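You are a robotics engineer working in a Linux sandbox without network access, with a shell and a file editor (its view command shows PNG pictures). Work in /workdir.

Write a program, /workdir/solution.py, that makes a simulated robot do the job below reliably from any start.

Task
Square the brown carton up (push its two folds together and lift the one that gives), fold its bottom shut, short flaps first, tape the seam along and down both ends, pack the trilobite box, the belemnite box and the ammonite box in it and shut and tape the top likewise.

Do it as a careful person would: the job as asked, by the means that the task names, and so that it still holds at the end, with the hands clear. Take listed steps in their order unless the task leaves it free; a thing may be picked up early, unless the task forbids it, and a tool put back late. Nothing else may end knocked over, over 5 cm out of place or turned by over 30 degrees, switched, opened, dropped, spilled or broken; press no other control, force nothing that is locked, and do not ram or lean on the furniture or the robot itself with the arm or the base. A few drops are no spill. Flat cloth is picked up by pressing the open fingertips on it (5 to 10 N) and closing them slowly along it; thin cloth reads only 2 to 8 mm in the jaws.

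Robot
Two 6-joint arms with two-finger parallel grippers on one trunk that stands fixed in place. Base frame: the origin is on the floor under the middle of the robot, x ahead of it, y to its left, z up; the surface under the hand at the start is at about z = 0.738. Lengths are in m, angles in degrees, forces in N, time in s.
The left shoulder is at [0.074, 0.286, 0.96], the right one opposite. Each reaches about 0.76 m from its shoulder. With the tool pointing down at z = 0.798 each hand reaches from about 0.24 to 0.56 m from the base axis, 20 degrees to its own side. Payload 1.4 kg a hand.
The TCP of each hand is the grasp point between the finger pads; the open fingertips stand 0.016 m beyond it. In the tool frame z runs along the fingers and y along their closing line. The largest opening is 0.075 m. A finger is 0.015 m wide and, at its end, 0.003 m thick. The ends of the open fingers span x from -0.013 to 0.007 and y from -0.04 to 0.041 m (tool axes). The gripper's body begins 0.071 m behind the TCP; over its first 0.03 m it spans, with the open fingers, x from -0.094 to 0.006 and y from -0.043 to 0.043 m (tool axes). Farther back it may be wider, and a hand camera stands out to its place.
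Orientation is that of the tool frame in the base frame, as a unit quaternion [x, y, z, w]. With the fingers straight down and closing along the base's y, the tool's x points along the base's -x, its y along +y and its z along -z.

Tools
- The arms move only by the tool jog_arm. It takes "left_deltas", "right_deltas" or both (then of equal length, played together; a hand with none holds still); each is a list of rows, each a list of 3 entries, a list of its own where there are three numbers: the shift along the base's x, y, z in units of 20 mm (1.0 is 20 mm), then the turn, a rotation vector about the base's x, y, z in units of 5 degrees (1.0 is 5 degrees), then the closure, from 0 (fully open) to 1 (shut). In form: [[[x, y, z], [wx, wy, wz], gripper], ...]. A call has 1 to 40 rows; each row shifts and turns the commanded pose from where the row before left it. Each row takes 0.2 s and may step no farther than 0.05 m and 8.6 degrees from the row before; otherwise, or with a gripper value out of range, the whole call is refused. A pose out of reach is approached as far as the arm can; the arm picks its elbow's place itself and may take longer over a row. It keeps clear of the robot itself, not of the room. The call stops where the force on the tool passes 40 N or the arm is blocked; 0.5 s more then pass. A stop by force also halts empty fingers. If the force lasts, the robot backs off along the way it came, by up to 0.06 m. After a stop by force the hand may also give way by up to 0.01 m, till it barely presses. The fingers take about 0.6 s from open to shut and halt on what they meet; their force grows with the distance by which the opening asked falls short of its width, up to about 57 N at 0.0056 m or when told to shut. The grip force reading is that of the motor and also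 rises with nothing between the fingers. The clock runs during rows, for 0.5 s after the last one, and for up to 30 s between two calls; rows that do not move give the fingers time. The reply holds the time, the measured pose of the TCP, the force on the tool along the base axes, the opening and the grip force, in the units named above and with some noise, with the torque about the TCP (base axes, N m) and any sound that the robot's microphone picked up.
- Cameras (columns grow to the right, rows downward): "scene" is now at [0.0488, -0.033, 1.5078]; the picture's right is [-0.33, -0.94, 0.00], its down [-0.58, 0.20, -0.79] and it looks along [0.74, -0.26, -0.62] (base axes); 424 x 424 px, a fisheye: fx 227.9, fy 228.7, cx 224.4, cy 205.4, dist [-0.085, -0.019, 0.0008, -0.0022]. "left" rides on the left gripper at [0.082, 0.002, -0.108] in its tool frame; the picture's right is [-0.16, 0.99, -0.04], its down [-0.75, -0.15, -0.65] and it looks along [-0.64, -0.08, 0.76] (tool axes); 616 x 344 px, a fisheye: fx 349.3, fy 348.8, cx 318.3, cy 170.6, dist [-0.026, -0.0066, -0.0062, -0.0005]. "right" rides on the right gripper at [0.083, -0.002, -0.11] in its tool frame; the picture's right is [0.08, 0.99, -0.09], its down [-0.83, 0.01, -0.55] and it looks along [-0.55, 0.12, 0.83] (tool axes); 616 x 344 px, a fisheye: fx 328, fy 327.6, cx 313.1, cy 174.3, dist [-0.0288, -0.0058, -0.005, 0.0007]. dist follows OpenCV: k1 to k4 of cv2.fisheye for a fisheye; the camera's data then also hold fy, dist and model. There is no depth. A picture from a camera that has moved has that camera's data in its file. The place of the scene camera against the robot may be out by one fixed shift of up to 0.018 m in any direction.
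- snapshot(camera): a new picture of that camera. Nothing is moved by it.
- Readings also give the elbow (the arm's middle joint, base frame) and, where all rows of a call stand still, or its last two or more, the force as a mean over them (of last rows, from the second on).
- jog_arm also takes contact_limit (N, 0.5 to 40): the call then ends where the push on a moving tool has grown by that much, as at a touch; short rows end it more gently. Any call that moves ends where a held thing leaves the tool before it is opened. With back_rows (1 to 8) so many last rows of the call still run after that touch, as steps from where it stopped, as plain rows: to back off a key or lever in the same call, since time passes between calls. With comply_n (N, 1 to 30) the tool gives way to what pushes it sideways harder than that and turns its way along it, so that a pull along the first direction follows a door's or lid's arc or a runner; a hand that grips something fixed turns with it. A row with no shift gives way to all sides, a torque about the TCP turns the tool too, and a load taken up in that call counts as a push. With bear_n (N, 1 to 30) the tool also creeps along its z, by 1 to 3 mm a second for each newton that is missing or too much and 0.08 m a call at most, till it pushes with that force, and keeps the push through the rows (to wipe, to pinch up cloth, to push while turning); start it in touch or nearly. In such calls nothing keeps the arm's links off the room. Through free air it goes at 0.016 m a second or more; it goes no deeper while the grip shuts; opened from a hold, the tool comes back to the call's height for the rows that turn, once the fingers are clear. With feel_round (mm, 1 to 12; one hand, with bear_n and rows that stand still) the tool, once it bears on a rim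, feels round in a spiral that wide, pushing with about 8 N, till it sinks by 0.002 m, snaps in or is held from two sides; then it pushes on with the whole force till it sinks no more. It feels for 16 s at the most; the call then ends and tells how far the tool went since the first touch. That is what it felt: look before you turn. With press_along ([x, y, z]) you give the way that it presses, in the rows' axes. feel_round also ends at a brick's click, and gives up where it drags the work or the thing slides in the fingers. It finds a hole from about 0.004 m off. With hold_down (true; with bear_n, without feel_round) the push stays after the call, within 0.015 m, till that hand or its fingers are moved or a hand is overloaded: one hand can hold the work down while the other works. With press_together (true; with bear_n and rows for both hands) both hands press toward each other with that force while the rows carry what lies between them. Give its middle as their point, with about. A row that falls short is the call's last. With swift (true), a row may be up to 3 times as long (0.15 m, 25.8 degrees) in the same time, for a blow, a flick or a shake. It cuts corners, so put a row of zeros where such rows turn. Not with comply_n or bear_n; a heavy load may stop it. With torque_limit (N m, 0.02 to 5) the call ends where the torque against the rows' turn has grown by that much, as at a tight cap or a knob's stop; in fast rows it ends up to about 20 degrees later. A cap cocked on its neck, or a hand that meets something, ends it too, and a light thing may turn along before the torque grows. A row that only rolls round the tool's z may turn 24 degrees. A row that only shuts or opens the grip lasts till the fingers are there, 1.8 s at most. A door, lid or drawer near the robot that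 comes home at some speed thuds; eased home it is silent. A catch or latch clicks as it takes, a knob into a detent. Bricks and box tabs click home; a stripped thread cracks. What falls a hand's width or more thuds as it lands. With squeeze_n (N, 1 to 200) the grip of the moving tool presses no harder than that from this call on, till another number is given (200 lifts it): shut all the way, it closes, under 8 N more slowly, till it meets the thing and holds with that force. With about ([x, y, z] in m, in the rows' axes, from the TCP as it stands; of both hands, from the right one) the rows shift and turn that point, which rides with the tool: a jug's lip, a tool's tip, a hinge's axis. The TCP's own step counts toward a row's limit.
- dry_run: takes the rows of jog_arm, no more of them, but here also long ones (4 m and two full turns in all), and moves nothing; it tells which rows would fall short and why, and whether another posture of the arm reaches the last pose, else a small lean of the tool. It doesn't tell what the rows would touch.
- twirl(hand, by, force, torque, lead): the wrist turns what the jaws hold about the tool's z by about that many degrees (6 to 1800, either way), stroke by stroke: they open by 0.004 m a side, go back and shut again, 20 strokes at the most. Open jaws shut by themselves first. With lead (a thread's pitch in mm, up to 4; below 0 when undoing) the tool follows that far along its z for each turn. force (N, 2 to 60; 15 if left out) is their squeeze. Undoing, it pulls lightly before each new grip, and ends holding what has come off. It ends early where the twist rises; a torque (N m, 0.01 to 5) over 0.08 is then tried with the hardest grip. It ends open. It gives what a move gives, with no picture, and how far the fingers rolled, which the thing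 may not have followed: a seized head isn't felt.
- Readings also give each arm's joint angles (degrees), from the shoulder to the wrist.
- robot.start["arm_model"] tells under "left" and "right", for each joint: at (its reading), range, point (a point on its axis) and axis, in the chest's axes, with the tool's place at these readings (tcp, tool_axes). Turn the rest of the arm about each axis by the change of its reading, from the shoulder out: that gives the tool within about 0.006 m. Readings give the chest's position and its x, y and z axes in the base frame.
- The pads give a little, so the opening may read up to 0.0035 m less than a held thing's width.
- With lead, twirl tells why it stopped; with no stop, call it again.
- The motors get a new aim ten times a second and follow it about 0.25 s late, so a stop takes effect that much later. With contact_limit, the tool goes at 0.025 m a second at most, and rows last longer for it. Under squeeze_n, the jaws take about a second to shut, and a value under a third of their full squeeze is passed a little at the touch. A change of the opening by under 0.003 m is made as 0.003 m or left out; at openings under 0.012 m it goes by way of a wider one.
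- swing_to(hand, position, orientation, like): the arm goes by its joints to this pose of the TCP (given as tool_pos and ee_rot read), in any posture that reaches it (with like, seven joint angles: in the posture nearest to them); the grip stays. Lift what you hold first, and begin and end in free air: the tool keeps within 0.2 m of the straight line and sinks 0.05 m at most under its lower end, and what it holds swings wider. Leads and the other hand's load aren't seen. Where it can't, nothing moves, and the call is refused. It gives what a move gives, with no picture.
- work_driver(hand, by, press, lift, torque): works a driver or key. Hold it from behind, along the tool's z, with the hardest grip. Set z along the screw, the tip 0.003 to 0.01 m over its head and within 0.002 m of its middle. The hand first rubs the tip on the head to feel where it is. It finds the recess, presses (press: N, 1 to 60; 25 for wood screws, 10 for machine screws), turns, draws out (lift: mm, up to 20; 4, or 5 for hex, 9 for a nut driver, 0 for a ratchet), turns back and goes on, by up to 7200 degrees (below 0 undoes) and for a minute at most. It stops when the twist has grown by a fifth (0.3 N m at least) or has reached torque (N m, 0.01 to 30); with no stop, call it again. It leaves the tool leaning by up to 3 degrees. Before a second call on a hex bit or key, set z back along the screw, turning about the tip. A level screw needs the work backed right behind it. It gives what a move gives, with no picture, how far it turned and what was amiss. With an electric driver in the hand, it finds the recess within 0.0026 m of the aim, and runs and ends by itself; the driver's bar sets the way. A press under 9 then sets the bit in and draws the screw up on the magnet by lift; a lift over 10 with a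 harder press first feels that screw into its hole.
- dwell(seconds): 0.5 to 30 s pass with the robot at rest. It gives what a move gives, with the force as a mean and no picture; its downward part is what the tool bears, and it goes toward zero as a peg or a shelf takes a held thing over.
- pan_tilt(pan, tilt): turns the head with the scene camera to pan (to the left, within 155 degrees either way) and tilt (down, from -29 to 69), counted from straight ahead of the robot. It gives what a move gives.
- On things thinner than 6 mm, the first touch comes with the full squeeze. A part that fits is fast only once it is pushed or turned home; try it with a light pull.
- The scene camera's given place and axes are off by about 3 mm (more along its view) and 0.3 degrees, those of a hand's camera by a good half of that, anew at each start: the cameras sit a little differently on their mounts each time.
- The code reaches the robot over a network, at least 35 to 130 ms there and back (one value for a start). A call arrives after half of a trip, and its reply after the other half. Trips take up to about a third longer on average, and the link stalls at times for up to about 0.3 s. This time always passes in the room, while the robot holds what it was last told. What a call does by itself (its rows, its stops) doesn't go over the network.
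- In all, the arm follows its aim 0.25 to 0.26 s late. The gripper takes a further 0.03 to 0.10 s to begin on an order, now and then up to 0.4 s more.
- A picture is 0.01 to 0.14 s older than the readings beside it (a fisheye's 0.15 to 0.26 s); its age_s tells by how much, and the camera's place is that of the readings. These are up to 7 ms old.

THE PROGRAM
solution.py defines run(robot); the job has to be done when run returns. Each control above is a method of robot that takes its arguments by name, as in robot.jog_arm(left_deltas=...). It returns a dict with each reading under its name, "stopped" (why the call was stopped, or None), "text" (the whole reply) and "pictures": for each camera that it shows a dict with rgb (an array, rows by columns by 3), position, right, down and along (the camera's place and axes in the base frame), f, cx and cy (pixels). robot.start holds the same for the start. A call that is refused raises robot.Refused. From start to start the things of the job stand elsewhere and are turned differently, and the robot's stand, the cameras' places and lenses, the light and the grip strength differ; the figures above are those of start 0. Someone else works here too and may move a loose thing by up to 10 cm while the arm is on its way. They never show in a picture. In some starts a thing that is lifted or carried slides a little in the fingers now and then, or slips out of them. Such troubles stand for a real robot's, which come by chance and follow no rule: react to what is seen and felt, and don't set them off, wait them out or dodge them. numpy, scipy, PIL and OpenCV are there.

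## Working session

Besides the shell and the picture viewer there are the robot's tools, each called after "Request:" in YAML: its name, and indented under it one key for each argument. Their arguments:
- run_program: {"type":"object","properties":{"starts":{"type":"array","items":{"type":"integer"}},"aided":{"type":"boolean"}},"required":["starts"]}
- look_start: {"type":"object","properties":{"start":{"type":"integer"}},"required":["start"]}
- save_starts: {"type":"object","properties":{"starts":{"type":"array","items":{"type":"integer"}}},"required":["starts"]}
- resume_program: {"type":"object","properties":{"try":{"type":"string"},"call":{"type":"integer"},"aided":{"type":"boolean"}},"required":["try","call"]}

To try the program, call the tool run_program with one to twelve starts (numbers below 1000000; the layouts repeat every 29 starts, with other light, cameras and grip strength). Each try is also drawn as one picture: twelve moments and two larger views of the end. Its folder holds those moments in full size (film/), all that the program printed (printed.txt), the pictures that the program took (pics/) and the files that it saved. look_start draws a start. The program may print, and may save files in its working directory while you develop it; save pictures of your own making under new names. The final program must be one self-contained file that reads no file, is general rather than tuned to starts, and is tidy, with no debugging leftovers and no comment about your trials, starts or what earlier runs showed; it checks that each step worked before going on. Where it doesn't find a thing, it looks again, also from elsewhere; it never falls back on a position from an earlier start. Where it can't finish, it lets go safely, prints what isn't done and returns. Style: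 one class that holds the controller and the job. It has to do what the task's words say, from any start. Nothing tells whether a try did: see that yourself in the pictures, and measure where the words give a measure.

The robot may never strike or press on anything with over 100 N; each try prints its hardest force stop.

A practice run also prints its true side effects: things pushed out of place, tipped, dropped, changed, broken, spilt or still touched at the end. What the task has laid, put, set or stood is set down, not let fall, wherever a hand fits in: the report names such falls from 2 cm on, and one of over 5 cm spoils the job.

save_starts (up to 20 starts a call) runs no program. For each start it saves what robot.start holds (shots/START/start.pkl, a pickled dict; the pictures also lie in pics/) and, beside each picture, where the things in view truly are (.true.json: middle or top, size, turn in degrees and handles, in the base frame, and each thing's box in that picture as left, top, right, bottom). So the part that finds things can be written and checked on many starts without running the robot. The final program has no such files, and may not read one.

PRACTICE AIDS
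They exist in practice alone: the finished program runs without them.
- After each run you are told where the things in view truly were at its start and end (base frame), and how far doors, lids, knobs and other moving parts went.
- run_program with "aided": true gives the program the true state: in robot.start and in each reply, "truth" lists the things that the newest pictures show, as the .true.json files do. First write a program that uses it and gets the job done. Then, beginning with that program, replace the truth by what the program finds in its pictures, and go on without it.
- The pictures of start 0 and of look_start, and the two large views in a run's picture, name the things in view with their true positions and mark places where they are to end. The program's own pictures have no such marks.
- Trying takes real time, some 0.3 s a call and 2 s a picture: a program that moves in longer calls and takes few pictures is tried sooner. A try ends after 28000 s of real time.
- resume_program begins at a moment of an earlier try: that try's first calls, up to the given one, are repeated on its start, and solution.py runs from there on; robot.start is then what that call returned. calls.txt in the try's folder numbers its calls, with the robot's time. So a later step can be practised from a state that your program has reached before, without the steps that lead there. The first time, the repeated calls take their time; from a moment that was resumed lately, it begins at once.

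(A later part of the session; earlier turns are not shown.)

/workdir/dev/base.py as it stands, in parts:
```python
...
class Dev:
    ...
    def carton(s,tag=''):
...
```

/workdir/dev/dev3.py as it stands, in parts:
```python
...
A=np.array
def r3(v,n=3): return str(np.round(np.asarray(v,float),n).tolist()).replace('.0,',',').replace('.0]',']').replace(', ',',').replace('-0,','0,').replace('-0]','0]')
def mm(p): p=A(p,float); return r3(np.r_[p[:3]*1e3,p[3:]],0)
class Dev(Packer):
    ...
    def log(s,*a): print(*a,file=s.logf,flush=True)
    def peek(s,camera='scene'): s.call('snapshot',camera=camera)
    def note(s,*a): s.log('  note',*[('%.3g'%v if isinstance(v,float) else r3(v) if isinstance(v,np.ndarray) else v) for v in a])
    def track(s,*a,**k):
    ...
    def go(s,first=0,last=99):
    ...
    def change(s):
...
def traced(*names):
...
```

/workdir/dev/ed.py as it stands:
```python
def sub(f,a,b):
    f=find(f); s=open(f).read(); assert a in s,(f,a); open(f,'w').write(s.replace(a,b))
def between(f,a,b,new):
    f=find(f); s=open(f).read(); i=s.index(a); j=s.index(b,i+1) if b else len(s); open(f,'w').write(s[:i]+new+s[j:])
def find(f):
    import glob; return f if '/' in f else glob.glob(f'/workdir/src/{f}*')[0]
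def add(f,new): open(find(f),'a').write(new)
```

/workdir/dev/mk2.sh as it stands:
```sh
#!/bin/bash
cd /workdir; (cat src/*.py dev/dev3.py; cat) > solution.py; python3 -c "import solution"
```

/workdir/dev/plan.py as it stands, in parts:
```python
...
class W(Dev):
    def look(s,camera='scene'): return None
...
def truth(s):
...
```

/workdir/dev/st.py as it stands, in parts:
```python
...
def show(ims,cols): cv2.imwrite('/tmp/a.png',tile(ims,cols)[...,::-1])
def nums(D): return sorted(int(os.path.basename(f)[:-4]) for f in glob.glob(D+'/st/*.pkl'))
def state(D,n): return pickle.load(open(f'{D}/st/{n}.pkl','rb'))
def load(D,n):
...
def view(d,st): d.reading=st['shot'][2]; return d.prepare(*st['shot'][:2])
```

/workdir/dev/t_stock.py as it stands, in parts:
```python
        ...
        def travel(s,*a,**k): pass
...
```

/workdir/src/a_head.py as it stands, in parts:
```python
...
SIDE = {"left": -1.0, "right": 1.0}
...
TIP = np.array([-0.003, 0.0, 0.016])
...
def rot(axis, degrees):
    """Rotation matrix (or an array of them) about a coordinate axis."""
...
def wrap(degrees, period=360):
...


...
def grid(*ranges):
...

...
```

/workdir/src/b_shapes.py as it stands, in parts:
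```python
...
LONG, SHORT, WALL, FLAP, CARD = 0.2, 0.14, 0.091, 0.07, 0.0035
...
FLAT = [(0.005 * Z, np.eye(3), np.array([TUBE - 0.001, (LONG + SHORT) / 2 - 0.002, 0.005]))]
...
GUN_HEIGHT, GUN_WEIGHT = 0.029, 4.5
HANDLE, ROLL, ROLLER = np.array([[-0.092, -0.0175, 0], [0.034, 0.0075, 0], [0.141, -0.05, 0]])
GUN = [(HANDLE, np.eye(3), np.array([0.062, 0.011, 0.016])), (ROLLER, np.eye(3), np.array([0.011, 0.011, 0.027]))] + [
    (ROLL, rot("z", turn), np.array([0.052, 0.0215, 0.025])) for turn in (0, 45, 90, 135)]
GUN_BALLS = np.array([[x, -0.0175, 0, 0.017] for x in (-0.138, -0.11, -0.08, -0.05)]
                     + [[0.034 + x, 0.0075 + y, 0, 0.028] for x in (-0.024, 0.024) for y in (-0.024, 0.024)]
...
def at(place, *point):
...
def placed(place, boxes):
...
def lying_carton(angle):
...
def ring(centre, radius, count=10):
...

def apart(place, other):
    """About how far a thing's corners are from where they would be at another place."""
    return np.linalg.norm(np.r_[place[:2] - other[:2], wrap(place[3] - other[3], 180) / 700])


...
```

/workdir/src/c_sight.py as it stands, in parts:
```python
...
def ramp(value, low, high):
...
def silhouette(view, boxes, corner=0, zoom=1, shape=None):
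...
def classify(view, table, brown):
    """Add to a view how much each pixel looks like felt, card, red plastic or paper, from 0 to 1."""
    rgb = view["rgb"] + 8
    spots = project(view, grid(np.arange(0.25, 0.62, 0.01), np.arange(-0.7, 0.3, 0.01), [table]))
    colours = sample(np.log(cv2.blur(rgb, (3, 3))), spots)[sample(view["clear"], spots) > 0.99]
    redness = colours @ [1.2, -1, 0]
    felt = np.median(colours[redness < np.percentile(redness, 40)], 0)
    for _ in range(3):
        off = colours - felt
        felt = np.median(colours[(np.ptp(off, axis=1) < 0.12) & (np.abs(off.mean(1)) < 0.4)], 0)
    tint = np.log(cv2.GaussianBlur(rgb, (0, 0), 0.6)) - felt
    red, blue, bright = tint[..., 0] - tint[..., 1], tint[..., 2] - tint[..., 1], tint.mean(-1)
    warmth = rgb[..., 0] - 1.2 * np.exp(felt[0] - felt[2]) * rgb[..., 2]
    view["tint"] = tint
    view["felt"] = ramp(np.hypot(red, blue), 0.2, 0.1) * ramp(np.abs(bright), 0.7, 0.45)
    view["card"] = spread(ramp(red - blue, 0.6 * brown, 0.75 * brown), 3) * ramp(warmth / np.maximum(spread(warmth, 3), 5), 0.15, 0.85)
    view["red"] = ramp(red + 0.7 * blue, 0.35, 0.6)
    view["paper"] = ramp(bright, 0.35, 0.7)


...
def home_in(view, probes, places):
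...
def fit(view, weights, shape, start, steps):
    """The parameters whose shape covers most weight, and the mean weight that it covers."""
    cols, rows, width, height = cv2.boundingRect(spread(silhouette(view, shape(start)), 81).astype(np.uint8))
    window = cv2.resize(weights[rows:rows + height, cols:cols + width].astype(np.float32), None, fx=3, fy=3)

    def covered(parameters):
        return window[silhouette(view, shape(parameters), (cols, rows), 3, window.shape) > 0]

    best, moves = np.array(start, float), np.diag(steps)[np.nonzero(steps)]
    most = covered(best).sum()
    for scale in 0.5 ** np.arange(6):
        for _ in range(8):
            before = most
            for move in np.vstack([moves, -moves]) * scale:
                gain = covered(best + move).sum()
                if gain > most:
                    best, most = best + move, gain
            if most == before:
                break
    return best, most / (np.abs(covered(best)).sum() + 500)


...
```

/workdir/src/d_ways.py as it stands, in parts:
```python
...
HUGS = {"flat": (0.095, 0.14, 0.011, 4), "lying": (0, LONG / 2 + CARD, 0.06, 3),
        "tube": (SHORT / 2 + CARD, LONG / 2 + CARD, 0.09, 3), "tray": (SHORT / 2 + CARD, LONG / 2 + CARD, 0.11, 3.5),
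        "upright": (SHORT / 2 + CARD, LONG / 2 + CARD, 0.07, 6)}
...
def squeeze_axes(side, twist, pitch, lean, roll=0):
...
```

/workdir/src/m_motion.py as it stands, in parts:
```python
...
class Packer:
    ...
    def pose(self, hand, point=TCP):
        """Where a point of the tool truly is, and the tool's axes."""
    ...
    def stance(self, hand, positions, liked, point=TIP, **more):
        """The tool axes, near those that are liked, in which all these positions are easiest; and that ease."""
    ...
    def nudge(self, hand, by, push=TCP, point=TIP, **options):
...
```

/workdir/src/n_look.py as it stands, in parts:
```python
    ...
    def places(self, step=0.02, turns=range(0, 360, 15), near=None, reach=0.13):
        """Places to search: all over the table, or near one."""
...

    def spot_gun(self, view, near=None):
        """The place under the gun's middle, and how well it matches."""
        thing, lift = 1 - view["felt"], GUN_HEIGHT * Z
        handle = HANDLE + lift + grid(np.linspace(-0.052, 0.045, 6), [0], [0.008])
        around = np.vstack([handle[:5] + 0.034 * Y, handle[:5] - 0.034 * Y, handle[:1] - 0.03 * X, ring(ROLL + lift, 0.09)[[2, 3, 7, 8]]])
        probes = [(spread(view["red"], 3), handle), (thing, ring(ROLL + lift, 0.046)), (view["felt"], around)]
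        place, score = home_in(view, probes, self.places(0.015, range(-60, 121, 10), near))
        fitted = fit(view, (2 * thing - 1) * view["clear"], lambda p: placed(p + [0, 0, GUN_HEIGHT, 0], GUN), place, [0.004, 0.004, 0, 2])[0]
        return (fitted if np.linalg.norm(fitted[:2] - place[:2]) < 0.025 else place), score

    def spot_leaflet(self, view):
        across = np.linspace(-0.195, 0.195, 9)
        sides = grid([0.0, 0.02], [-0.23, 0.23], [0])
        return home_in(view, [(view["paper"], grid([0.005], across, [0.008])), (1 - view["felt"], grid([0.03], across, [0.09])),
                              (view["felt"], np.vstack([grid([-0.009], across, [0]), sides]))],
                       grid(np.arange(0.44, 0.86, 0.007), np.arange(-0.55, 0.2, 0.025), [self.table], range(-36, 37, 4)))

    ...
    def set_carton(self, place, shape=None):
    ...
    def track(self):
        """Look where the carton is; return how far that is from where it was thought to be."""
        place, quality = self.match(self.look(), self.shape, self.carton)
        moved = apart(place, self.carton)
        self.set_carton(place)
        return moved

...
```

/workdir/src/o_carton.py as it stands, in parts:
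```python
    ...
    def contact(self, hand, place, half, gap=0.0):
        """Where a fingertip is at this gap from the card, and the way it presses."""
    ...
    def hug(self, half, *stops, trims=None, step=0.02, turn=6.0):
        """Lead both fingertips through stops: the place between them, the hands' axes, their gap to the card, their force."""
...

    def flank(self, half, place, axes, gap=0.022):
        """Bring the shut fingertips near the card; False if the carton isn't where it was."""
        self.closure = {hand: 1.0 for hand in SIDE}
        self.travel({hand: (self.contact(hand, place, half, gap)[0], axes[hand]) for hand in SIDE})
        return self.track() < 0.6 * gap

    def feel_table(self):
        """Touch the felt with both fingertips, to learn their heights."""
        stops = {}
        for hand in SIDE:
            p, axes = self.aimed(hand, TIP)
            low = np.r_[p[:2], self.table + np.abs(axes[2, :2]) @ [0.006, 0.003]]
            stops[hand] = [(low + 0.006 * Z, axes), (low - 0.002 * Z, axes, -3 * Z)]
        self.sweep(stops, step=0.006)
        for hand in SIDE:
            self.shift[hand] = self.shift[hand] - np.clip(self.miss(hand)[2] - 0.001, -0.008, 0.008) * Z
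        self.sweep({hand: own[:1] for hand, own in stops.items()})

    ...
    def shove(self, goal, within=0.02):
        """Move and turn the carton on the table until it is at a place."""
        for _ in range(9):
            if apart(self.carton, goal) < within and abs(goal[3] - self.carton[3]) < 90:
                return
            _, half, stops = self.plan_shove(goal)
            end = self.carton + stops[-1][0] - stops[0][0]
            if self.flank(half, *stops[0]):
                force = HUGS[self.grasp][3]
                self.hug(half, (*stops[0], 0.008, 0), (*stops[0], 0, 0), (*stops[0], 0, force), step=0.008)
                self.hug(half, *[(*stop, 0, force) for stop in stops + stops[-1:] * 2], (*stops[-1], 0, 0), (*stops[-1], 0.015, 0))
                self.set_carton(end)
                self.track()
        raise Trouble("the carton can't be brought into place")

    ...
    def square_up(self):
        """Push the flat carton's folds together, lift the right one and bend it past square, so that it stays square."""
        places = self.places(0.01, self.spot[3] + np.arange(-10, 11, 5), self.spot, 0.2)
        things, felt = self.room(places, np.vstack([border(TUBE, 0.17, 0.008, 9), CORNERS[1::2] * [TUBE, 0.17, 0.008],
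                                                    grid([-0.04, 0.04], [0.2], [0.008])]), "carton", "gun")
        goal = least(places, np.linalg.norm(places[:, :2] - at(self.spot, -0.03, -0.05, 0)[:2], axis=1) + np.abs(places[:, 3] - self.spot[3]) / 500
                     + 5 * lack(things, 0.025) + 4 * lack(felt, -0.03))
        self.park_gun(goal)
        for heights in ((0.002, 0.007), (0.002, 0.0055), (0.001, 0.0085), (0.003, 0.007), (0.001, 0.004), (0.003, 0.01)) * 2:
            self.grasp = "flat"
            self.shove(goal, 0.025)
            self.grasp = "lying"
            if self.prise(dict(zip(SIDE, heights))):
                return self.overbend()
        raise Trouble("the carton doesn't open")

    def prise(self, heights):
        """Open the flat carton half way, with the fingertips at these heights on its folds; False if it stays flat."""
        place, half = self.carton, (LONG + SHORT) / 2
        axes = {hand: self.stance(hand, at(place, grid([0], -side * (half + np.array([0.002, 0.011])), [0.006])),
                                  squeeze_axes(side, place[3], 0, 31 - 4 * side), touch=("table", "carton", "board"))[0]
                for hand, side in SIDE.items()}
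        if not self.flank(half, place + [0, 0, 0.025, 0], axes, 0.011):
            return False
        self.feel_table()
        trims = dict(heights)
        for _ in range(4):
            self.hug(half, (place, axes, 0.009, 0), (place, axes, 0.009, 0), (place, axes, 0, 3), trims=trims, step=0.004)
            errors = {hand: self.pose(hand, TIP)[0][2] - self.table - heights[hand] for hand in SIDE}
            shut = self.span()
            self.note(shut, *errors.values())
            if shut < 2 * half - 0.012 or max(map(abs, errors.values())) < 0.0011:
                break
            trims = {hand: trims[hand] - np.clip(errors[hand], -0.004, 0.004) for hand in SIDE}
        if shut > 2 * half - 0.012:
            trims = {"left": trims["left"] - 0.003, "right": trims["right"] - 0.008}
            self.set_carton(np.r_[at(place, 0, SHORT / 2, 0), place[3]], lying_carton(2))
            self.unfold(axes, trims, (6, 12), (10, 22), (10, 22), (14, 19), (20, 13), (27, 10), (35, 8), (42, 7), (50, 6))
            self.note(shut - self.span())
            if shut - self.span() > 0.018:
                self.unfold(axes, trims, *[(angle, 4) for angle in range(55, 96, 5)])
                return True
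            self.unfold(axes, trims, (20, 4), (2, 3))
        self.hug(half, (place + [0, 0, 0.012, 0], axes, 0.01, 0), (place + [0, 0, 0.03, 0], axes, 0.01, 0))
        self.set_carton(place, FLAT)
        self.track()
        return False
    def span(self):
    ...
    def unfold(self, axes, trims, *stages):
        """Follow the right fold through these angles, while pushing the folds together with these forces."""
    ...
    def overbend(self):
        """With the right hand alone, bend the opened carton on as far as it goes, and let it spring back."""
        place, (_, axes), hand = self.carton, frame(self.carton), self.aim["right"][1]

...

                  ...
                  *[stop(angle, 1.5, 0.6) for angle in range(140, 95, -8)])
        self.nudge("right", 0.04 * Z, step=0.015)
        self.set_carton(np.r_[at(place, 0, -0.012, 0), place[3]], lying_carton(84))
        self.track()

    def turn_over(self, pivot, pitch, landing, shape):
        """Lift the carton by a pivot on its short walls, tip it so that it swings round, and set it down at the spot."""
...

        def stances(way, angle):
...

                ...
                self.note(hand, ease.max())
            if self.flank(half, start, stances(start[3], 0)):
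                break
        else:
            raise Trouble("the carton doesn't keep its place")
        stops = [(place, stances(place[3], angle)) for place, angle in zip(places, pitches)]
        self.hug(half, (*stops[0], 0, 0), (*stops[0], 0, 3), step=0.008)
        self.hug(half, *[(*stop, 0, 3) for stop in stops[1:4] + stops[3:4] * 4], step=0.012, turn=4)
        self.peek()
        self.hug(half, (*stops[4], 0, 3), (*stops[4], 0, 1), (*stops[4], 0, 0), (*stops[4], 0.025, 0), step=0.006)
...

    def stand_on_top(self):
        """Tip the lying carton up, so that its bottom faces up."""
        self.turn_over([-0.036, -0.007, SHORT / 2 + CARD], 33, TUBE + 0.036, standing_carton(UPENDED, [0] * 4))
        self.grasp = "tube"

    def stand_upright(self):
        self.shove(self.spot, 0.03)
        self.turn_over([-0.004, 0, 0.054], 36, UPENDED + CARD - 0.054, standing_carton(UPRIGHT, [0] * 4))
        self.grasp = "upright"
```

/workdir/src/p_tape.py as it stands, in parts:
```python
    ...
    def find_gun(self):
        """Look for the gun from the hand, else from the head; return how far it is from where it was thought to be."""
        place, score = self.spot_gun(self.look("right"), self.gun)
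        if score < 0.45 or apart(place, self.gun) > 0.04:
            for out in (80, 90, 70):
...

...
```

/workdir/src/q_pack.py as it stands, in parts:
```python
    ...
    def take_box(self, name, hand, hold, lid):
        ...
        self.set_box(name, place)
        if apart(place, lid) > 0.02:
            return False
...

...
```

View /tmp/a.png

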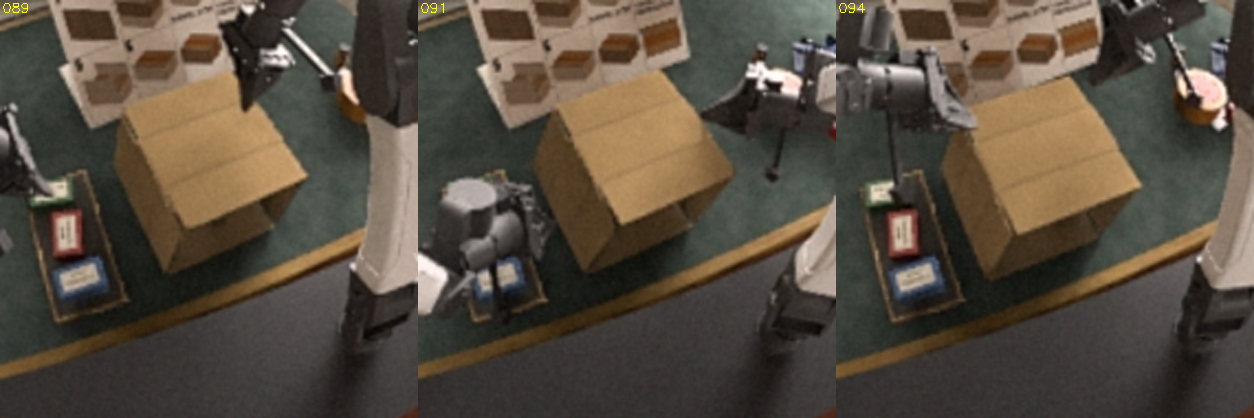

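```bash
cd /workdir
cat > /tmp/e.py <<'E'
from ed import *
between('o_','    def flank(','    def feel_table','''    def flank(self, half, place, axes, gap=0.04):
        """Bring the shut fingertips near the card and look; return by how much the carton's place differs."""
        before, self.closure = self.carton, {hand: 1.0 for hand in SIDE}
        above = 0.025 * Z * (self.grasp != "flat")
        self.travel({hand: (self.contact(hand, place, half, gap)[0] + above, axes[hand]) for hand in SIDE})
        self.track()
        return self.carton - before

''')
between('o_','            if self.flank(half, *stops[0]):','                force = HUGS','''            error = self.flank(half, *stops[0])
            if apart(error) < 0.03:
                stops = [(place + error * share, axes) for (place, axes), share in zip(stops, np.linspace(1, 0, len(stops)))]
''')
sub('o_','self.hug(half, (*stops[0], 0.008, 0), (*stops[0], 0, 0), (*stops[0], 0, force), step=0.008)','self.hug(half, (*stops[0], 0.012, 0), (*stops[0], 0, 0), (*stops[0], 0, force), step=0.01)')
sub('o_','if not self.flank(half, place + [0, 0, 0.025, 0], axes, 0.011):','if apart(self.flank(half, place, axes, 0.011)) > 0.006:')
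sub('b_','''def apart(place, other):
    """About how far a thing's corners are from where they would be at another place."""
    return np.linalg.norm(np.r_[place[:2] - other[:2], wrap(place[3] - other[3], 180) / 700])''','''def apart(change):
    """About how far a thing's corners move with this change of its place."""
    return np.linalg.norm(np.r_[change[:2], change[3] / 700])''')
sub('n_','apart(place, self.carton)','apart(place - self.carton)')
sub('o_','apart(self.carton, goal) < within and abs(goal[3] - self.carton[3]) < 90','apart(goal - self.carton) < within')
sub('p_','apart(place, self.gun)','apart(place - self.gun)')
sub('q_','apart(place, lid)','apart(place - lid)')
sub('o_','self.nudge("right", 0.04 * Z, step=0.015)','self.nudge("right", 0.06 * Z, step=0.015)')
sub('o_','''            if self.flank(half, start, stances(start[3], 0)):
                break''','''            error = self.flank(half, start, stances(start[3], 0))
            if apart(error) < 0.03:
                break''')
sub('o_','''        stops = [(place, stances(place[3], angle)) for''','''        places[:2] += error
        stops = [(place, stances(place[3], angle)) for''')
between('o_','        self.hug(half, (*stops[0], 0, 0), (*stops[0], 0, 3), step','        self.peek()','''        trims = {hand: side * skew / 2 for hand, side in SIDE.items()}
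        self.hug(half, (*stops[0], 0.015, 0), (*stops[0], 0, 0), (*stops[0], 0, 4), trims=trims, step=0.01)
        self.hug(half, *[(*stop, 0, 4) for stop in stops[1:3]], *[(*stops[3], 0, 3.5)] * 5, step=0.012, turn=4)
''')
sub('o_','def turn_over(self, pivot, pitch, landing, shape):','def turn_over(self, pivot, skew, pitch, landing, shape):')
sub('o_','SHORT / 2 + CARD], 33,','SHORT / 2 + CARD], 0.008, 33,')
sub('o_','0.054], 36,','0.054], 0, 36,')
sub('o_','[-0.036, -0.007, SHORT','[-0.036, -0.012, SHORT')
sub('o_','lying_carton(84)','lying_carton(80)')
E
dev/py /tmp/e.py; dev/mk2.sh <<'E'
traced('plan_fold','plan_box','choose_spot','lay_strip')
class D(Dev):
    def prise(self,_):
        place, half = self.carton, (LONG + SHORT) / 2
        axes = {hand: self.stance(hand, at(place, grid([0], -side * (half + np.array([0.002, 0.011])), [0.006])),
                                  squeeze_axes(side, place[3], 0, 31 - 4 * side), touch=("table", "carton", "board"))[0] for hand, side in SIDE.items()}
        self.log('RES',*[r3(axes[h][:,2],2)+r3(axes[h][:,0],2) for h in SIDE])
        for i,(l,r) in enumerate(((2,7),(2,8.5),(2,10),(2,11.5),(3.5,7),(3.5,8.5),(3.5,10),(0,10),(0,11.5),(2,13),(5,10),(2,14.5))):
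            place=self.carton
            if i==0: self.flank(half, place, axes, 0.011); self.feel_table()
            trims={'left':l/1e3,'right':r/1e3}
            self.hug(half, (place+[0,0,.006,0], axes, 0.009, 0),(place, axes, 0.009, 0), (place, axes, 0.009, 0), (place, axes, 0, 3), trims=trims, step=0.005)
            h=[self.pose(hand, TIP)[0][2] - self.table for hand in SIDE]; shut=self.span()
            if shut>.328:
                trims = {"left": trims["left"] - 0.003, "right": trims["right"] - 0.008}
                self.set_carton(np.r_[at(place, 0, SHORT / 2, 0), place[3]], lying_carton(2))
                self.unfold(axes, trims, (6, 12),(10,12)); a=self.truth['brown carton left wall']['now']
                self.unfold(axes, trims, (10, 22), (10, 22), (14, 19))
                self.log('RES',l,r,r3(A(h)*1e3,1),round(shut*1e3),round((shut-self.span())*1e3),a,self.truth['brown carton left wall']['now'],self.extra)
                self.unfold(axes, trims, (10, 4), (2, 2))
            else: self.log('RES',l,r,'over',r3(A(h)*1e3,1))
            self.hug(half, (place + [0, 0, 0.008, 0], axes, 0.01, 0), (place + [0, 0, 0.025, 0], axes, 0.01, 0))
            self.set_carton(place, FLAT); self.track()
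        raise StopIteration
def run(robot):
    try: D(robot).go(0,2)
    except StopIteration: pass
E
```

```text
(no output)
```

Request:
run_program:
  starts: [5,13,23]
  aided: true

```text
start 5: the program crashed; ended at 84 s after 43 calls; force stops 0; side effects: none; picture: runs/053_start5/film.png
truly, at the start (base frame, m): brown carton middle [0.332, -0.206, 0.745], turned -66.0 degrees; trilobite box middle [0.439, 0.026, 0.77], turned -91.0 degrees; brown carton inside top [0.296, -0.222, 0.817], turned -66.0 degrees; belemnite box middle [0.358, 0.02, 0.77], turned 78.0 degrees; ammonite box middle [0.263, 0.024, 0.77], turned -103.0 degrees; brown carton back bottom flap middle [0.316, -0.367, 0.754], turned to 0.0 degrees (shut 90.0, open 0.0); brown carton back wall middle [0.39, -0.333, 0.754], turned to 178.0 degrees (shut 90.0, open 0.0); brown carton front bottom flap middle [0.258, -0.24, 0.745], turned to 0.0 degrees (shut 90.0, open 0.0); brown carton left bottom flap middle [0.249, -0.211, 0.751], turned to 0.0 degrees (shut 90.0, open 0.0); brown carton left wall middle [0.319, -0.179, 0.751], turned to 2.0 degrees (shut 90.0, open 0.0); brown carton back top flap middle [0.464, -0.3, 0.754], turned to 0.0 degrees (shut 90.0, open 0.0); brown carton front top flap middle [0.406, -0.172, 0.745], turned to 0.0 degrees (shut 90.0, open 0.0); brown carton left top flap middle [0.39, -0.146, 0.751], turned to 0.0 degrees (shut 90.0, open 0.0); carton leaflet middle [0.653, -0.329, 0.876], turned -87.0 degrees; red tape gun middle [0.294, -0.609, 0.772], turned 6.0 degrees; loan board middle [0.35, 0.023, 0.75], turned -97.0 degrees
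truly, at the end (base frame, m): brown carton middle [0.332, -0.206, 0.745], turned -66.0 degrees; trilobite box middle [0.439, 0.026, 0.77], turned -91.0 degrees; brown carton inside top [0.296, -0.222, 0.817], turned -66.0 degrees; belemnite box middle [0.358, 0.02, 0.77], turned 78.0 degrees; ammonite box middle [0.263, 0.024, 0.77], turned -103.0 degrees; red tape gun middle [0.294, -0.609, 0.772], turned 6.0 degrees; brown carton back bottom flap middle [0.316, -0.367, 0.754], turned to 0.0 degrees (shut 90.0, open 0.0); brown carton right bottom flap middle [0.332, -0.393, 0.747], turned to -0.0 degrees (shut 90.0, open 0.0); brown carton front bottom flap middle [0.258, -0.24, 0.745], turned to 0.0 degrees (shut 90.0, open 0.0); brown carton back wall middle [0.39, -0.333, 0.754], turned to 178.0 degrees (shut 90.0, open 0.0); brown carton left bottom flap middle [0.249, -0.211, 0.751], turned to 0.0 degrees (shut 90.0, open 0.0)
truly, parts that move: brown carton back bottom flap turns from 90 (shut) to 0 (open) degrees: 0 at the start, 0 to 0 on the way, 0 at the end; brown carton back wall turns from 90 (shut) to 0 (open) degrees: 178 at the start, 178 to 178 on the way, 178 at the end; brown carton front bottom flap turns from 90 (shut) to 0 (open) degrees: 0 at the start, 0 to 0 on the way, 0 at the end; brown carton left bottom flap turns from 90 (shut) to 0 (open) degrees: 0 at the start, 0 to 0 on the way, 0 at the end; brown carton left wall turns from 90 (shut) to 0 (open) degrees: 2 at the start, 2 to 2 on the way, 2 at the end; brown carton back top flap turns from 90 (shut) to 0 (open) degrees: 0 at the start, 0 to 0 on the way, 0 at the end; brown carton front top flap turns from 90 (shut) to 0 (open) degrees: 0 at the start, 0 to 0 on the way, 0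 at the end; brown carton left top flap turns from 90 (shut) to 0 (open) degrees: 0 at the start, 0 to 0 on the way, 0 at the end
Traceback (most recent call last):
  File "solution.py", line 1569, in run
    try: D(robot).go(0,2)
         ~~~~~~~~~~~^^^^^
  File "solution.py", line 1489, in go
    s.log('==',i,name,'call',s.n); f()
                                   ~^^
  File "solution.py", line 1000, in square_up
    self.park_gun(goal)
    ~~~~~~~~~~~~~^^^^^^
  File "solution.py", line 1269, in park_gun
    self.take_gun("carrying")
    ~~~~~~~~~~~~~^^^^^^^^^^^^
  File "solution.py", line 1248, in take_gun
    raise Trouble("the tape gun can't be picked up")
<run_path>.Trouble: the tape gun can't be picked up

start 13: the program ran to its end; ended at 170 s after 101 calls; force stops 0; side effects: none; picture: runs/053_start13/film.png
truly, at the start (base frame, m): brown carton middle [0.389, -0.067, 0.736], turned -70.0 degrees; trilobite box middle [0.534, 0.29, 0.761], turned -26.0 degrees; brown carton inside top [0.352, -0.081, 0.808], turned -70.0 degrees; belemnite box middle [0.507, 0.12, 0.761], turned 46.0 degrees; ammonite box middle [0.51, 0.222, 0.761], turned -8.0 degrees; brown carton left bottom flap middle [0.306, -0.065, 0.743], turned to 0.0 degrees (shut 90.0, open 0.0); brown carton front bottom flap middle [0.312, -0.095, 0.736], turned to 0.0 degrees (shut 90.0, open 0.0); brown carton left wall middle [0.379, -0.039, 0.743], turned to 2.0 degrees (shut 90.0, open 0.0); brown carton back bottom flap middle [0.36, -0.226, 0.745], turned to 0.0 degrees (shut 90.0, open 0.0); brown carton left top flap middle [0.451, -0.012, 0.743], turned to 0.0 degrees (shut 90.0, open 0.0); brown carton back wall middle [0.437, -0.199, 0.745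], turned to 178.0 degrees (shut 90.0, open 0.0); brown carton front top flap middle [0.465, -0.039, 0.736], turned to 0.0 degrees (shut 90.0, open 0.0); brown carton back top flap middle [0.513, -0.171, 0.745], turned to 0.0 degrees (shut 90.0, open 0.0)
truly, at the end (base frame, m): brown carton middle [0.438, -0.087, 0.736], turned -85.0 degrees; trilobite box middle [0.534, 0.29, 0.761], turned -26.0 degrees; brown carton inside top [0.399, -0.091, 0.808], turned -85.0 degrees; belemnite box middle [0.507, 0.12, 0.761], turned 46.0 degrees; ammonite box middle [0.51, 0.222, 0.761], turned -8.0 degrees; brown carton left wall middle [0.436, -0.057, 0.743], turned to 2.0 degrees (shut 90.0, open 0.0); brown carton right wall middle [0.453, -0.257, 0.739], turned to 2.0 degrees (shut 90.0, open 0.0); brown carton left bottom flap middle [0.358, -0.064, 0.743], turned to 0.0 degrees (shut 90.0, open 0.0); brown carton back wall middle [0.45, -0.227, 0.745], turned to 178.0 degrees (shut 90.0, open 0.0); brown carton right bottom flap middle [0.375, -0.263, 0.739], turned to -0.0 degrees (shut 90.0, open 0.0); brown carton left top flap middle [0.513, -0.051, 0.743], turned to 0.0 degrees (shut 90.0, open 0.0); brown carton back top flap middle [0.531, -0.22, 0.745], turned to 0.0 degrees (shut 90.0, open 0.0); brown carton back bottom flap middle [0.369, -0.234, 0.745], turned to 0.0 degrees (shut 90.0, open 0.0); brown carton front bottom flap middle [0.357, -0.094, 0.736], turned to 0.2 degrees (shut 90.0, open 0.0); brown carton front top flap middle [0.519, -0.08, 0.736], turned to 0.1 degrees (shut 90.0, open 0.0); red tape gun middle [0.493, -0.54, 0.763], turned 30.0 degrees
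truly, parts that move: brown carton left bottom flap turns from 90 (shut) to 0 (open) degrees: 0 at the start, 0 to 0 on the way, 0 at the end; brown carton front bottom flap turns from 90 (shut) to 0 (open) degrees: 0 at the start, 0 to 0.2 on the way, 0.2 at the end; brown carton left wall turns from 90 (shut) to 0 (open) degrees: 2 at the start, 2 to 15.2 on the way, 2 at the end; brown carton back bottom flap turns from 90 (shut) to 0 (open) degrees: 0 at the start, 0 to 0 on the way, 0 at the end; brown carton left top flap turns from 90 (shut) to 0 (open) degrees: 0 at the start, 0 to 0 on the way, 0 at the end; brown carton back wall turns from 90 (shut) to 0 (open) degrees: 178 at the start, 164.8 to 178 on the way, 178 at the end; brown carton front top flap turns from 90 (shut) to 0 (open) degrees: 0 at the start, 0 to 0.1 on the way, 0.1 at the end; brown carton back top flap turns from 90 (shut) to 0 (open) degrees: 0 at the start, 0 to 0 on the way, 0 at the end

start 23: the program ran to its end; ended at 169 s after 101 calls; force stops 0; side effects: none; picture: runs/053_start23/film.png
truly, at the start (base frame, m): brown carton middle [0.433, -0.101, 0.736], turned -107.0 degrees; trilobite box middle [0.517, 0.255, 0.761], turned -25.0 degrees; brown carton inside top [0.395, -0.089, 0.807], turned -107.0 degrees; belemnite box middle [0.493, 0.19, 0.761], turned 155.0 degrees; ammonite box middle [0.427, 0.114, 0.761], turned -37.0 degrees; loan board middle [0.479, 0.193, 0.74], turned -29.0 degrees; brown carton back bottom flap middle [0.315, -0.211, 0.745], turned to 0.0 degrees (shut 90.0, open 0.0); brown carton front bottom flap middle [0.355, -0.077, 0.736], turned to 0.0 degrees (shut 90.0, open 0.0); brown carton left bottom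 flap middle [0.368, -0.05, 0.742], turned to 0.0 degrees (shut 90.0, open 0.0); brown carton back wall middle [0.393, -0.235, 0.745], turned to 178.0 degrees (shut 90.0, open 0.0); brown carton left wall middle [0.442, -0.072, 0.742], turned to 2.0 degrees (shut 90.0, open 0.0); brown carton back top flap middle [0.471, -0.258, 0.745], turned to 0.0 degrees (shut 90.0, open 0.0); brown carton left top flap middle [0.516, -0.094, 0.742], turned to 0.0 degrees (shut 90.0, open 0.0); brown carton front top flap middle [0.511, -0.124, 0.736], turned to 0.0 degrees (shut 90.0, open 0.0)
truly, at the end (base frame, m): brown carton middle [0.399, -0.102, 0.736], turned -84.0 degrees; trilobite box middle [0.517, 0.255, 0.761], turned -25.0 degrees; brown carton inside top [0.359, -0.106, 0.807], turned -84.0 degrees; belemnite box middle [0.493, 0.19, 0.761], turned 155.0 degrees; ammonite box middle [0.427, 0.114, 0.761], turned -37.0 degrees; brown carton right wall middle [0.416, -0.272, 0.738], turned to 2.0 degrees (shut 90.0, open 0.0); brown carton back wall middle [0.413, -0.241, 0.745], turned to 178.0 degrees (shut 90.0, open 0.0); brown carton left wall middle [0.395, -0.072, 0.742], turned to 2.0 degrees (shut 90.0, open 0.0); brown carton right bottom flap middle [0.339, -0.28, 0.738], turned to -0.0 degrees (shut 90.0, open 0.0); brown carton left bottom flap middle [0.318, -0.08, 0.742], turned to 0.0 degrees (shut 90.0, open 0.0); brown carton back top flap middle [0.494, -0.233, 0.745], turned to 0.0 degrees (shut 90.0, open 0.0); brown carton back bottom flap middle [0.332, -0.25, 0.745], turned to 0.0 degrees (shut 90.0, open 0.0); brown carton left top flap middle [0.472, -0.064, 0.742], turned to 0.0 degrees (shut 90.0, open 0.0); brown carton front bottom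 flap middle [0.318, -0.111, 0.736], turned to 0.1 degrees (shut 90.0, open 0.0); brown carton front top flap middle [0.479, -0.094, 0.736], turned to 0.1 degrees (shut 90.0, open 0.0); red tape gun middle [0.406, -0.547, 0.763], turned 30.0 degrees
truly, parts that move: brown carton back bottom flap turns from 90 (shut) to 0 (open) degrees: 0 at the start, 0 to 0 on the way, 0 at the end; brown carton front bottom flap turns from 90 (shut) to 0 (open) degrees: 0 at the start, 0 to 0.1 on the way, 0.1 at the end; brown carton left bottom flap turns from 90 (shut) to 0 (open) degrees: 0 at the start, 0 to 0 on the way, 0 at the end; brown carton back wall turns from 90 (shut) to 0 (open) degrees: 178 at the start, 166.2 to 178 on the way, 178 at the end; brown carton left wall turns from 90 (shut) to 0 (open) degrees: 2 at the start, 2 to 13.8 on the way, 2 at the end; brown carton back top flap turns from 90 (shut) to 0 (open) degrees: 0 at the start, 0 to 0 on the way, 0 at the end; brown carton left top flap turns from 90 (shut) to 0 (open) degrees: 0 at the start, 0 to 0 on the way, 0 at the end; brown carton front top flap turns from 90 (shut) to 0 (open) degrees: 0 at the start, 0 to 0.1 on the way, 0.1 at the end
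```

```bash
cd /workdir && for d in runs/053*; do echo $d; grep -E 'RES|STOP|reach|MARGIN' $d/log.txt | cut -c1-150; done
```

```text
runs/053_start13
RES [0.15,-0.47,-0.87][-0.99,-0.08,-0.13] [-0.04,0.45,-0.89][-1,-0.09,0]
RES 2 7 [4.7,4.7] 340 9 2.0 2.0 
RES 2 8.5 [4.8,8.4] 339 10 8.4 11.4 
RES 2 10 over [10,13.1]
RES 2 11.5 over [9.1,13.8]
RES 3.5 7 [12.1,6.9] 330 189 2.0 2.0 
RES 3.5 8.5 [4.6,4] 340 10 2.0 2.0 
RES 3.5 10 [5.1,10] 340 11 2.1 12.0 
RES 0 10 over [8.8,13.1]
RES 0 11.5 [2.6,9.4] 340 12 8.1 14.1 
RES 2 13 over [11.5,15.8]
RES 5 10 over [17.5,10.1]
RES 2 14.5 [4.9,10.5] 340 11 2.0 15.2 
runs/053_start23
RES [0.19,-0.46,-0.86][-0.98,-0.15,-0.14] [-0.07,0.45,-0.89][-0.99,-0.16,0]
RES 2 7 [4.4,4] 338 9 2.0 2.0 
RES 2 8.5 [2.8,7.9] 339 10 8.7 12.7 
RES 2 10 [4.4,9.8] 338 11 8.6 13.6 
RES 2 11.5 over [10.9,15.3]
RES 3.5 7 [5.4,8.3] 339 10 7.2 12.3 
RES 3.5 8.5 [4.6,9.5] 338 11 7.9 13.5 
RES 3.5 10 [4.9,10.8] 338 11 7.0 13.8 
RES 0 10 [2.9,10.7] 339 11 2.1 13.3 
RES 0 11.5 over [12.3,13.3]
RES 2 13 over [16.5,16]
RES 5 10 over [17.6,9.9]
RES 2 14.5 over [13.1,15.8]
runs/053_start5
```

```bash
cd /workdir && tail -n 22 runs/053_start5/log.txt | head -9 | cut -c1-150; cat > /tmp/t.py <<'E'
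from st import *
ims=[]
for D in sorted(glob.glob('runs/05[03]_start*')):
    for n in nums(D):
        st=state(D,n)
        if 'shot' in st and st['shot'][0]=='right' and 'find_gun' in st['shot'][3]:
            d=load(D,n); v=view(d,st); p,sc=d.spot_gun(v,d.gun); g=st['truth']['red tape gun']; print(D,mm(d.gun),mm(p),round(sc,2),g['centre'],g['yaw'])
            im=v['rgb'].copy(); im[...,2]+=60*(1-v['clear']); im[...,1]+=30*v['felt']; im=im.clip(0,255).astype(np.uint8); m=silhouette(v,placed(p+[0,0,GUN_HEIGHT,0],GUN)); cv2.drawContours(im,cv2.findContours(m,1,1)[0],-1,(255,255,0),1); ims.append(im); break
show(ims,2)
E
dev/py /tmp/t.py
```

```text
! choose_spot [380,-260,740,5] 
== 2 squaring the carton up call 23
24 t56 travel<take_gun r [244,-627,839] e[-1,-1,1] w68 q[-61,25,101,46,79,-63] 
  # 25 right find_gun<take_gun 
26 t60 travel<rest r [104,-565,992] e[-2,1,2] w68 q[-81,-7,104,66,90,-2] 
  # 27 scene find_gun<take_gun 
28 t63 travel<take_gun r [247,-591,838] e[2,3,-1] w68 q[-58,19,110,40,82,-37] 
  # 29 right find_gun<take_gun 
30 t66 travel<rest r [106,-566,990] e[-1,0,0] w68 q[-81,-7,104,66,90,-2] 
runs/050_start17 [406,-552,746,-5] [399,-556,746,-4] 0.91 [0.407, -0.552, 0.776] -6.0
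runs/053_start13 [480,-422,736,0] [449,-416,736,6] 0.75 [0.478, -0.421, 0.763] -2.0
runs/053_start23 [390,-520,734,0] [387,-522,734,1] 0.91 [0.394, -0.518, 0.763] 0.0
runs/053_start5 [301,-606,740,3] [212,-686,740,-70] 0.63 [0.294, -0.609, 0.772] 6.0
```

View /tmp/a.png

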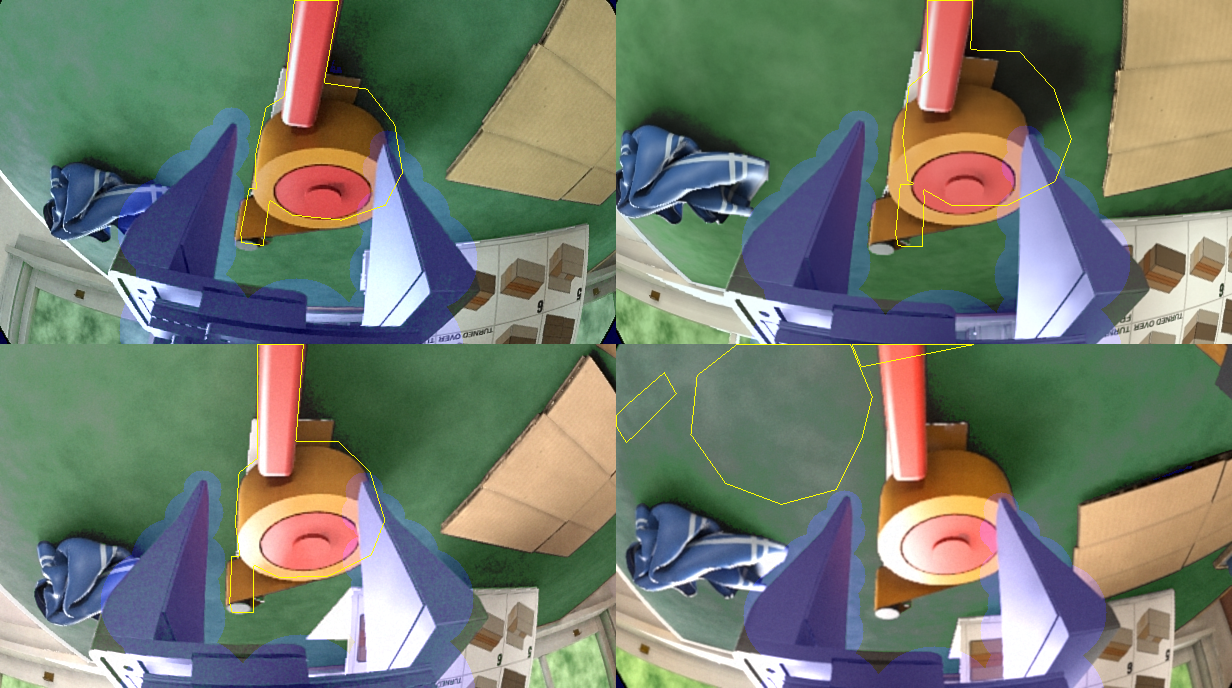

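```bash
cd /workdir && cat > /tmp/t.py <<'E'
from st import *
ims=[]
def shape(p):
    x0,x1,y,w,h,cx,cy,r,z=p[4:]
    return placed(p[:4]+[0,0,GUN_HEIGHT,0],[(A([(x0+x1)/2,y,0]),np.eye(3),A([(x1-x0)/2,w,h]))]+[(A([cx,cy,z]),rot('z',t),A([r*.983,r*.263,.0002])) for t in range(0,180,30)])
for D in sorted(glob.glob('runs/05[03]_start*')):
    for n in nums(D):
        st=state(D,n)
        if 'shot' in st and st['shot'][0]=='right' and 'find_gun' in st['shot'][3]:
            d=load(D,n); v=view(d,st); g=st['truth']['red tape gun']; tp=np.r_[g['centre'][:2],d.table,g['yaw']]
            W=(2*v['red']-1)*v['clear']
            p,q=fit(v,W,shape,np.r_[tp,-.153,-.03,-.0175,.011,.016,.034,.0075,.038,.026],[0,0,0,1,0,.004,.002,.001,0,.003,.003,.002,0])
            print(D,round(g['centre'][2]-d.table,3),r3(p[3]-tp[3],1),r3(p[4:]*1e3,1),round(q,2))
            im=v['rgb']*.6; im[...,2]+=120*v['red']; im=im.clip(0,255).astype(np.uint8); m=silhouette(v,shape(p)); cv2.drawContours(im,cv2.findContours(m,1,1)[0],-1,(255,255,0),1); ims.append(im[:280,170:450]); break
show(ims,4)
E
dev/py /tmp/t.py
```

```text
runs/050_start17 0.03 1.7 [-153,-12.6,-19.6,9.5,16,41.5,2.5,37.1,26] 0.97
runs/053_start13 0.027 1.4 [-153,-23.4,-17.6,8.3,16,32.1,5.8,36.1,26] 0.97
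runs/053_start23 0.029 0.9 [-153,-31.2,-17.6,8.4,16,30.3,7.1,35.2,26] 0.92
runs/053_start5 0.032 1.0 [-153,-29.5,-16.4,9.3,16,29.5,19.9,33,26] 0.93
```

View /tmp/a.png

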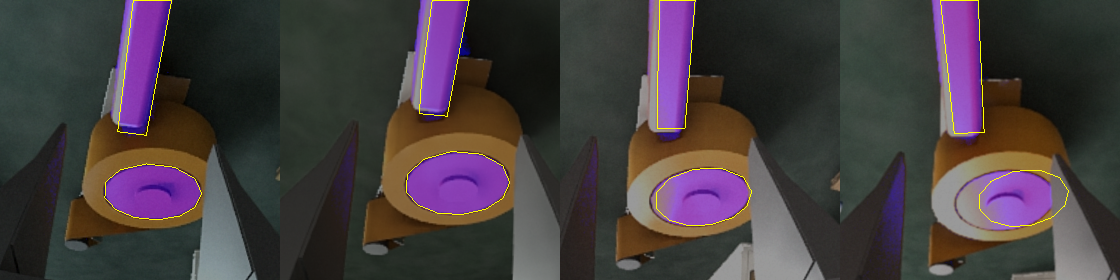

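```bash
cd /workdir && cat > /tmp/e.py <<'E'
from ed import *
sub('c_','''    view["red"] = ramp(red + 0.7 * blue, 0.35, 0.6)
''','''    view["red"] = ramp(np.log(rgb[..., 0] * rgb[..., 1:].min(-1) / rgb[..., 1] ** 2), 0.08, 0.24)
''')
sub('b_','GUN_BALLS = np','''RED_PARTS = [(HANDLE, np.eye(3), np.array([0.062, 0.01, 0.016]))] + [
    (ROLL + 0.026 * Z, rot("z", turn), np.array([0.0365, 0.0098, 0.0002])) for turn in range(0, 180, 30)]
GUN_BALLS = np''')
sub('n_','''    def spot_leaflet(''','''    def spot_hub(self, view):
        """The gun's place from its red handle and hub in a view from close by, and how well it matches."""
        handle, hub = HANDLE + grid(np.linspace(-0.02, 0.055, 5), [0], [GUN_HEIGHT + 0.014]), ROLL + (GUN_HEIGHT + 0.026) * Z
        probes = [(view["red"], handle), (view["red"], ring(hub, 0.027)), (1 - view["red"], ring(hub, 0.047)),
                  (1 - view["red"], np.vstack([handle + 0.022 * Y, handle - 0.022 * Y]))]
        place, score = home_in(view, probes, self.places(0.008, self.gun[3] + np.arange(-20, 21, 5), self.gun, 0.04))
        return fit(view, (2 * view["red"] - 1) * view["clear"], lambda p: placed(p + [0, 0, GUN_HEIGHT, 0], RED_PARTS), place,
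                   [0.002, 0.002, 0, 1])[0], score

    def spot_leaflet(''')
sub('n_','def spot_gun(self, view, near=None):','def spot_gun(self, view):')
sub('n_','range(-60, 121, 10), near))','range(-60, 121, 10)))')
sub('p_','self.spot_gun(self.look("right"), self.gun)','self.spot_hub(self.look("right"))')
sub('p_','if score < 0.45 or apart(place - self.gun) > 0.04:','if score < 0.55:')
between('o_','        for heights in ((0.002','            self.grasp = "flat"','''        for height in (0.0092, 0.0085, 0.01, 0.0075, 0.011, 0.006, 0.0125) * 2:
''')
sub('o_','self.prise(dict(zip(SIDE, heights)))','self.prise(height)')
sub('o_','def prise(self, heights):','def prise(self, height):')
sub('o_','with the fingertips at these heights on its folds','with a fingertip at this height on its right fold')
between('o_','        trims = dict(heights)','            self.note(shut - self','''        trims = {"left": 0.001, "right": height - 0.0005}
        for _ in range(4):
            self.hug(half, (place, axes, 0.009, 0), (place, axes, 0.009, 0), (place, axes, 0, 3), trims=trims, step=0.004)
            left, right = (self.pose(hand, TIP)[0][2] - self.table for hand in SIDE)
            shut = self.span()
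            held = abs(shut - 2 * half) < 0.01 and left < 0.008 and right < height + 0.0035
            self.note(shut, left, right)
            if not held or abs(right - height) < 0.0016:
                break
            trims["right"] -= 0.6 * np.clip(right - height, -0.005, 0.005)
        if held:
            trims = {"left": -0.002, "right": trims["right"] - 0.008}
            self.set_carton(np.r_[at(place, 0, SHORT / 2, 0), place[3]], lying_carton(2))
            self.unfold(axes, trims, (6, 12), (10, 14), (12, 21), (15, 19), (20, 13), (27, 10), (35, 8), (42, 7), (50, 6))
''')
E
dev/py /tmp/e.py; dev/re; cat > dev/t_hub.py <<'E'
from st import *
ims=[]
for D in sorted(glob.glob(sys.argv[1])):
    for n in nums(D):
        st=state(D,n)
        if 'shot' in st and st['shot'][0]=='right' and 'find_gun' in st['shot'][3]:
            d=load(D,n); v=view(d,st); p,sc=d.spot_hub(v); g=st['truth']['red tape gun']; print(D,n,mm(p-np.r_[g['centre'],g['yaw']]),round(sc,2))
            im=v['rgb']*.6; im[...,2]+=120*v['red']; im=im.clip(0,255).astype(np.uint8); m=silhouette(v,placed(p+[0,0,GUN_HEIGHT,0],RED_PARTS)); cv2.drawContours(im,cv2.findContours(m,1,1)[0],-1,(255,255,0),1); ims.append(im[:280,170:450])
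            if len(sys.argv)<3: break
show(ims,4)
E
dev/py dev/t_hub.py 'runs/05[03]_start*'; cat > /tmp/t.py <<'E'
from st import *
for s in (1,5,13,17,18,21,23):
  for n in (3,26):
    D=f'/workdir/runs/049_start{s}'; d=load(D,n); d.brown=.35; d.sight=np.zeros(3); g=state(D,26)['truth']['red tape gun']; d.table=g['centre'][2]-.029; v=view(d,state(D,n)); p,sc=d.spot_gun(v)
    print(s,mm(p-np.r_[g['centre'],g['yaw']]),round(sc,2),end='; ')
E
dev/py /tmp/t.py
```

```text
runs/050_start17 25 [8,-5,-30,1] 0.98
runs/053_start13 25 [-1,-1,-27,2] 0.95
runs/053_start23 25 [-2,-2,-29,0] 0.96
runs/053_start5 25 [-2,7,-32,6] 0.93
1 [9,8,-29,0] 0.94; 1 [10,8,-29,1] 0.93; 5 [20,-1,-29,-4] 0.63; 5 [11,2,-29,0] 0.79; 13 [-7,-7,-29,2] 0.97; 13 [-4,-8,-29,1] 0.97; 17 [15,-7,-29,0] 0.91; 17 [14,-4,-29,1] 0.85; 18 [-14,15,-29,2] 0.91; 18 [-18,18,-29,3] 0.91; 21 [-4,3,-29,0] 0.73; 21 [4,10,-29,-4] 0.84; 23 [-7,8,-29,1] 0.86; 23 [-9,7,-29,0] 0.9; 
```

```bash
cd /workdir && sed -n '88,90p' runs/052_start17/calls.txt | cut -c1-100; cat > /tmp/e.py <<'E'
from ed import *
sub('c_','return best, most / (np.abs(covered(best)).sum() + 500)','return best, most / (window[window > 0].sum() + 500)')
sub('c_','and the mean weight that it covers','and the share that this is of all the weight around it')
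E
dev/py /tmp/e.py; dev/mk2.sh <<'E'
traced('plan_fold','plan_box','choose_spot','lay_strip','prise')
def run(robot):
    d=Dev(robot,'052',89); d.set_carton(d.carton,lying_carton(80)); d.track(); d.go(3,3)
E
```

```text
88 161.8 s snapshot
89 162.0 s snapshot
90 165.7 s jog_arm
```

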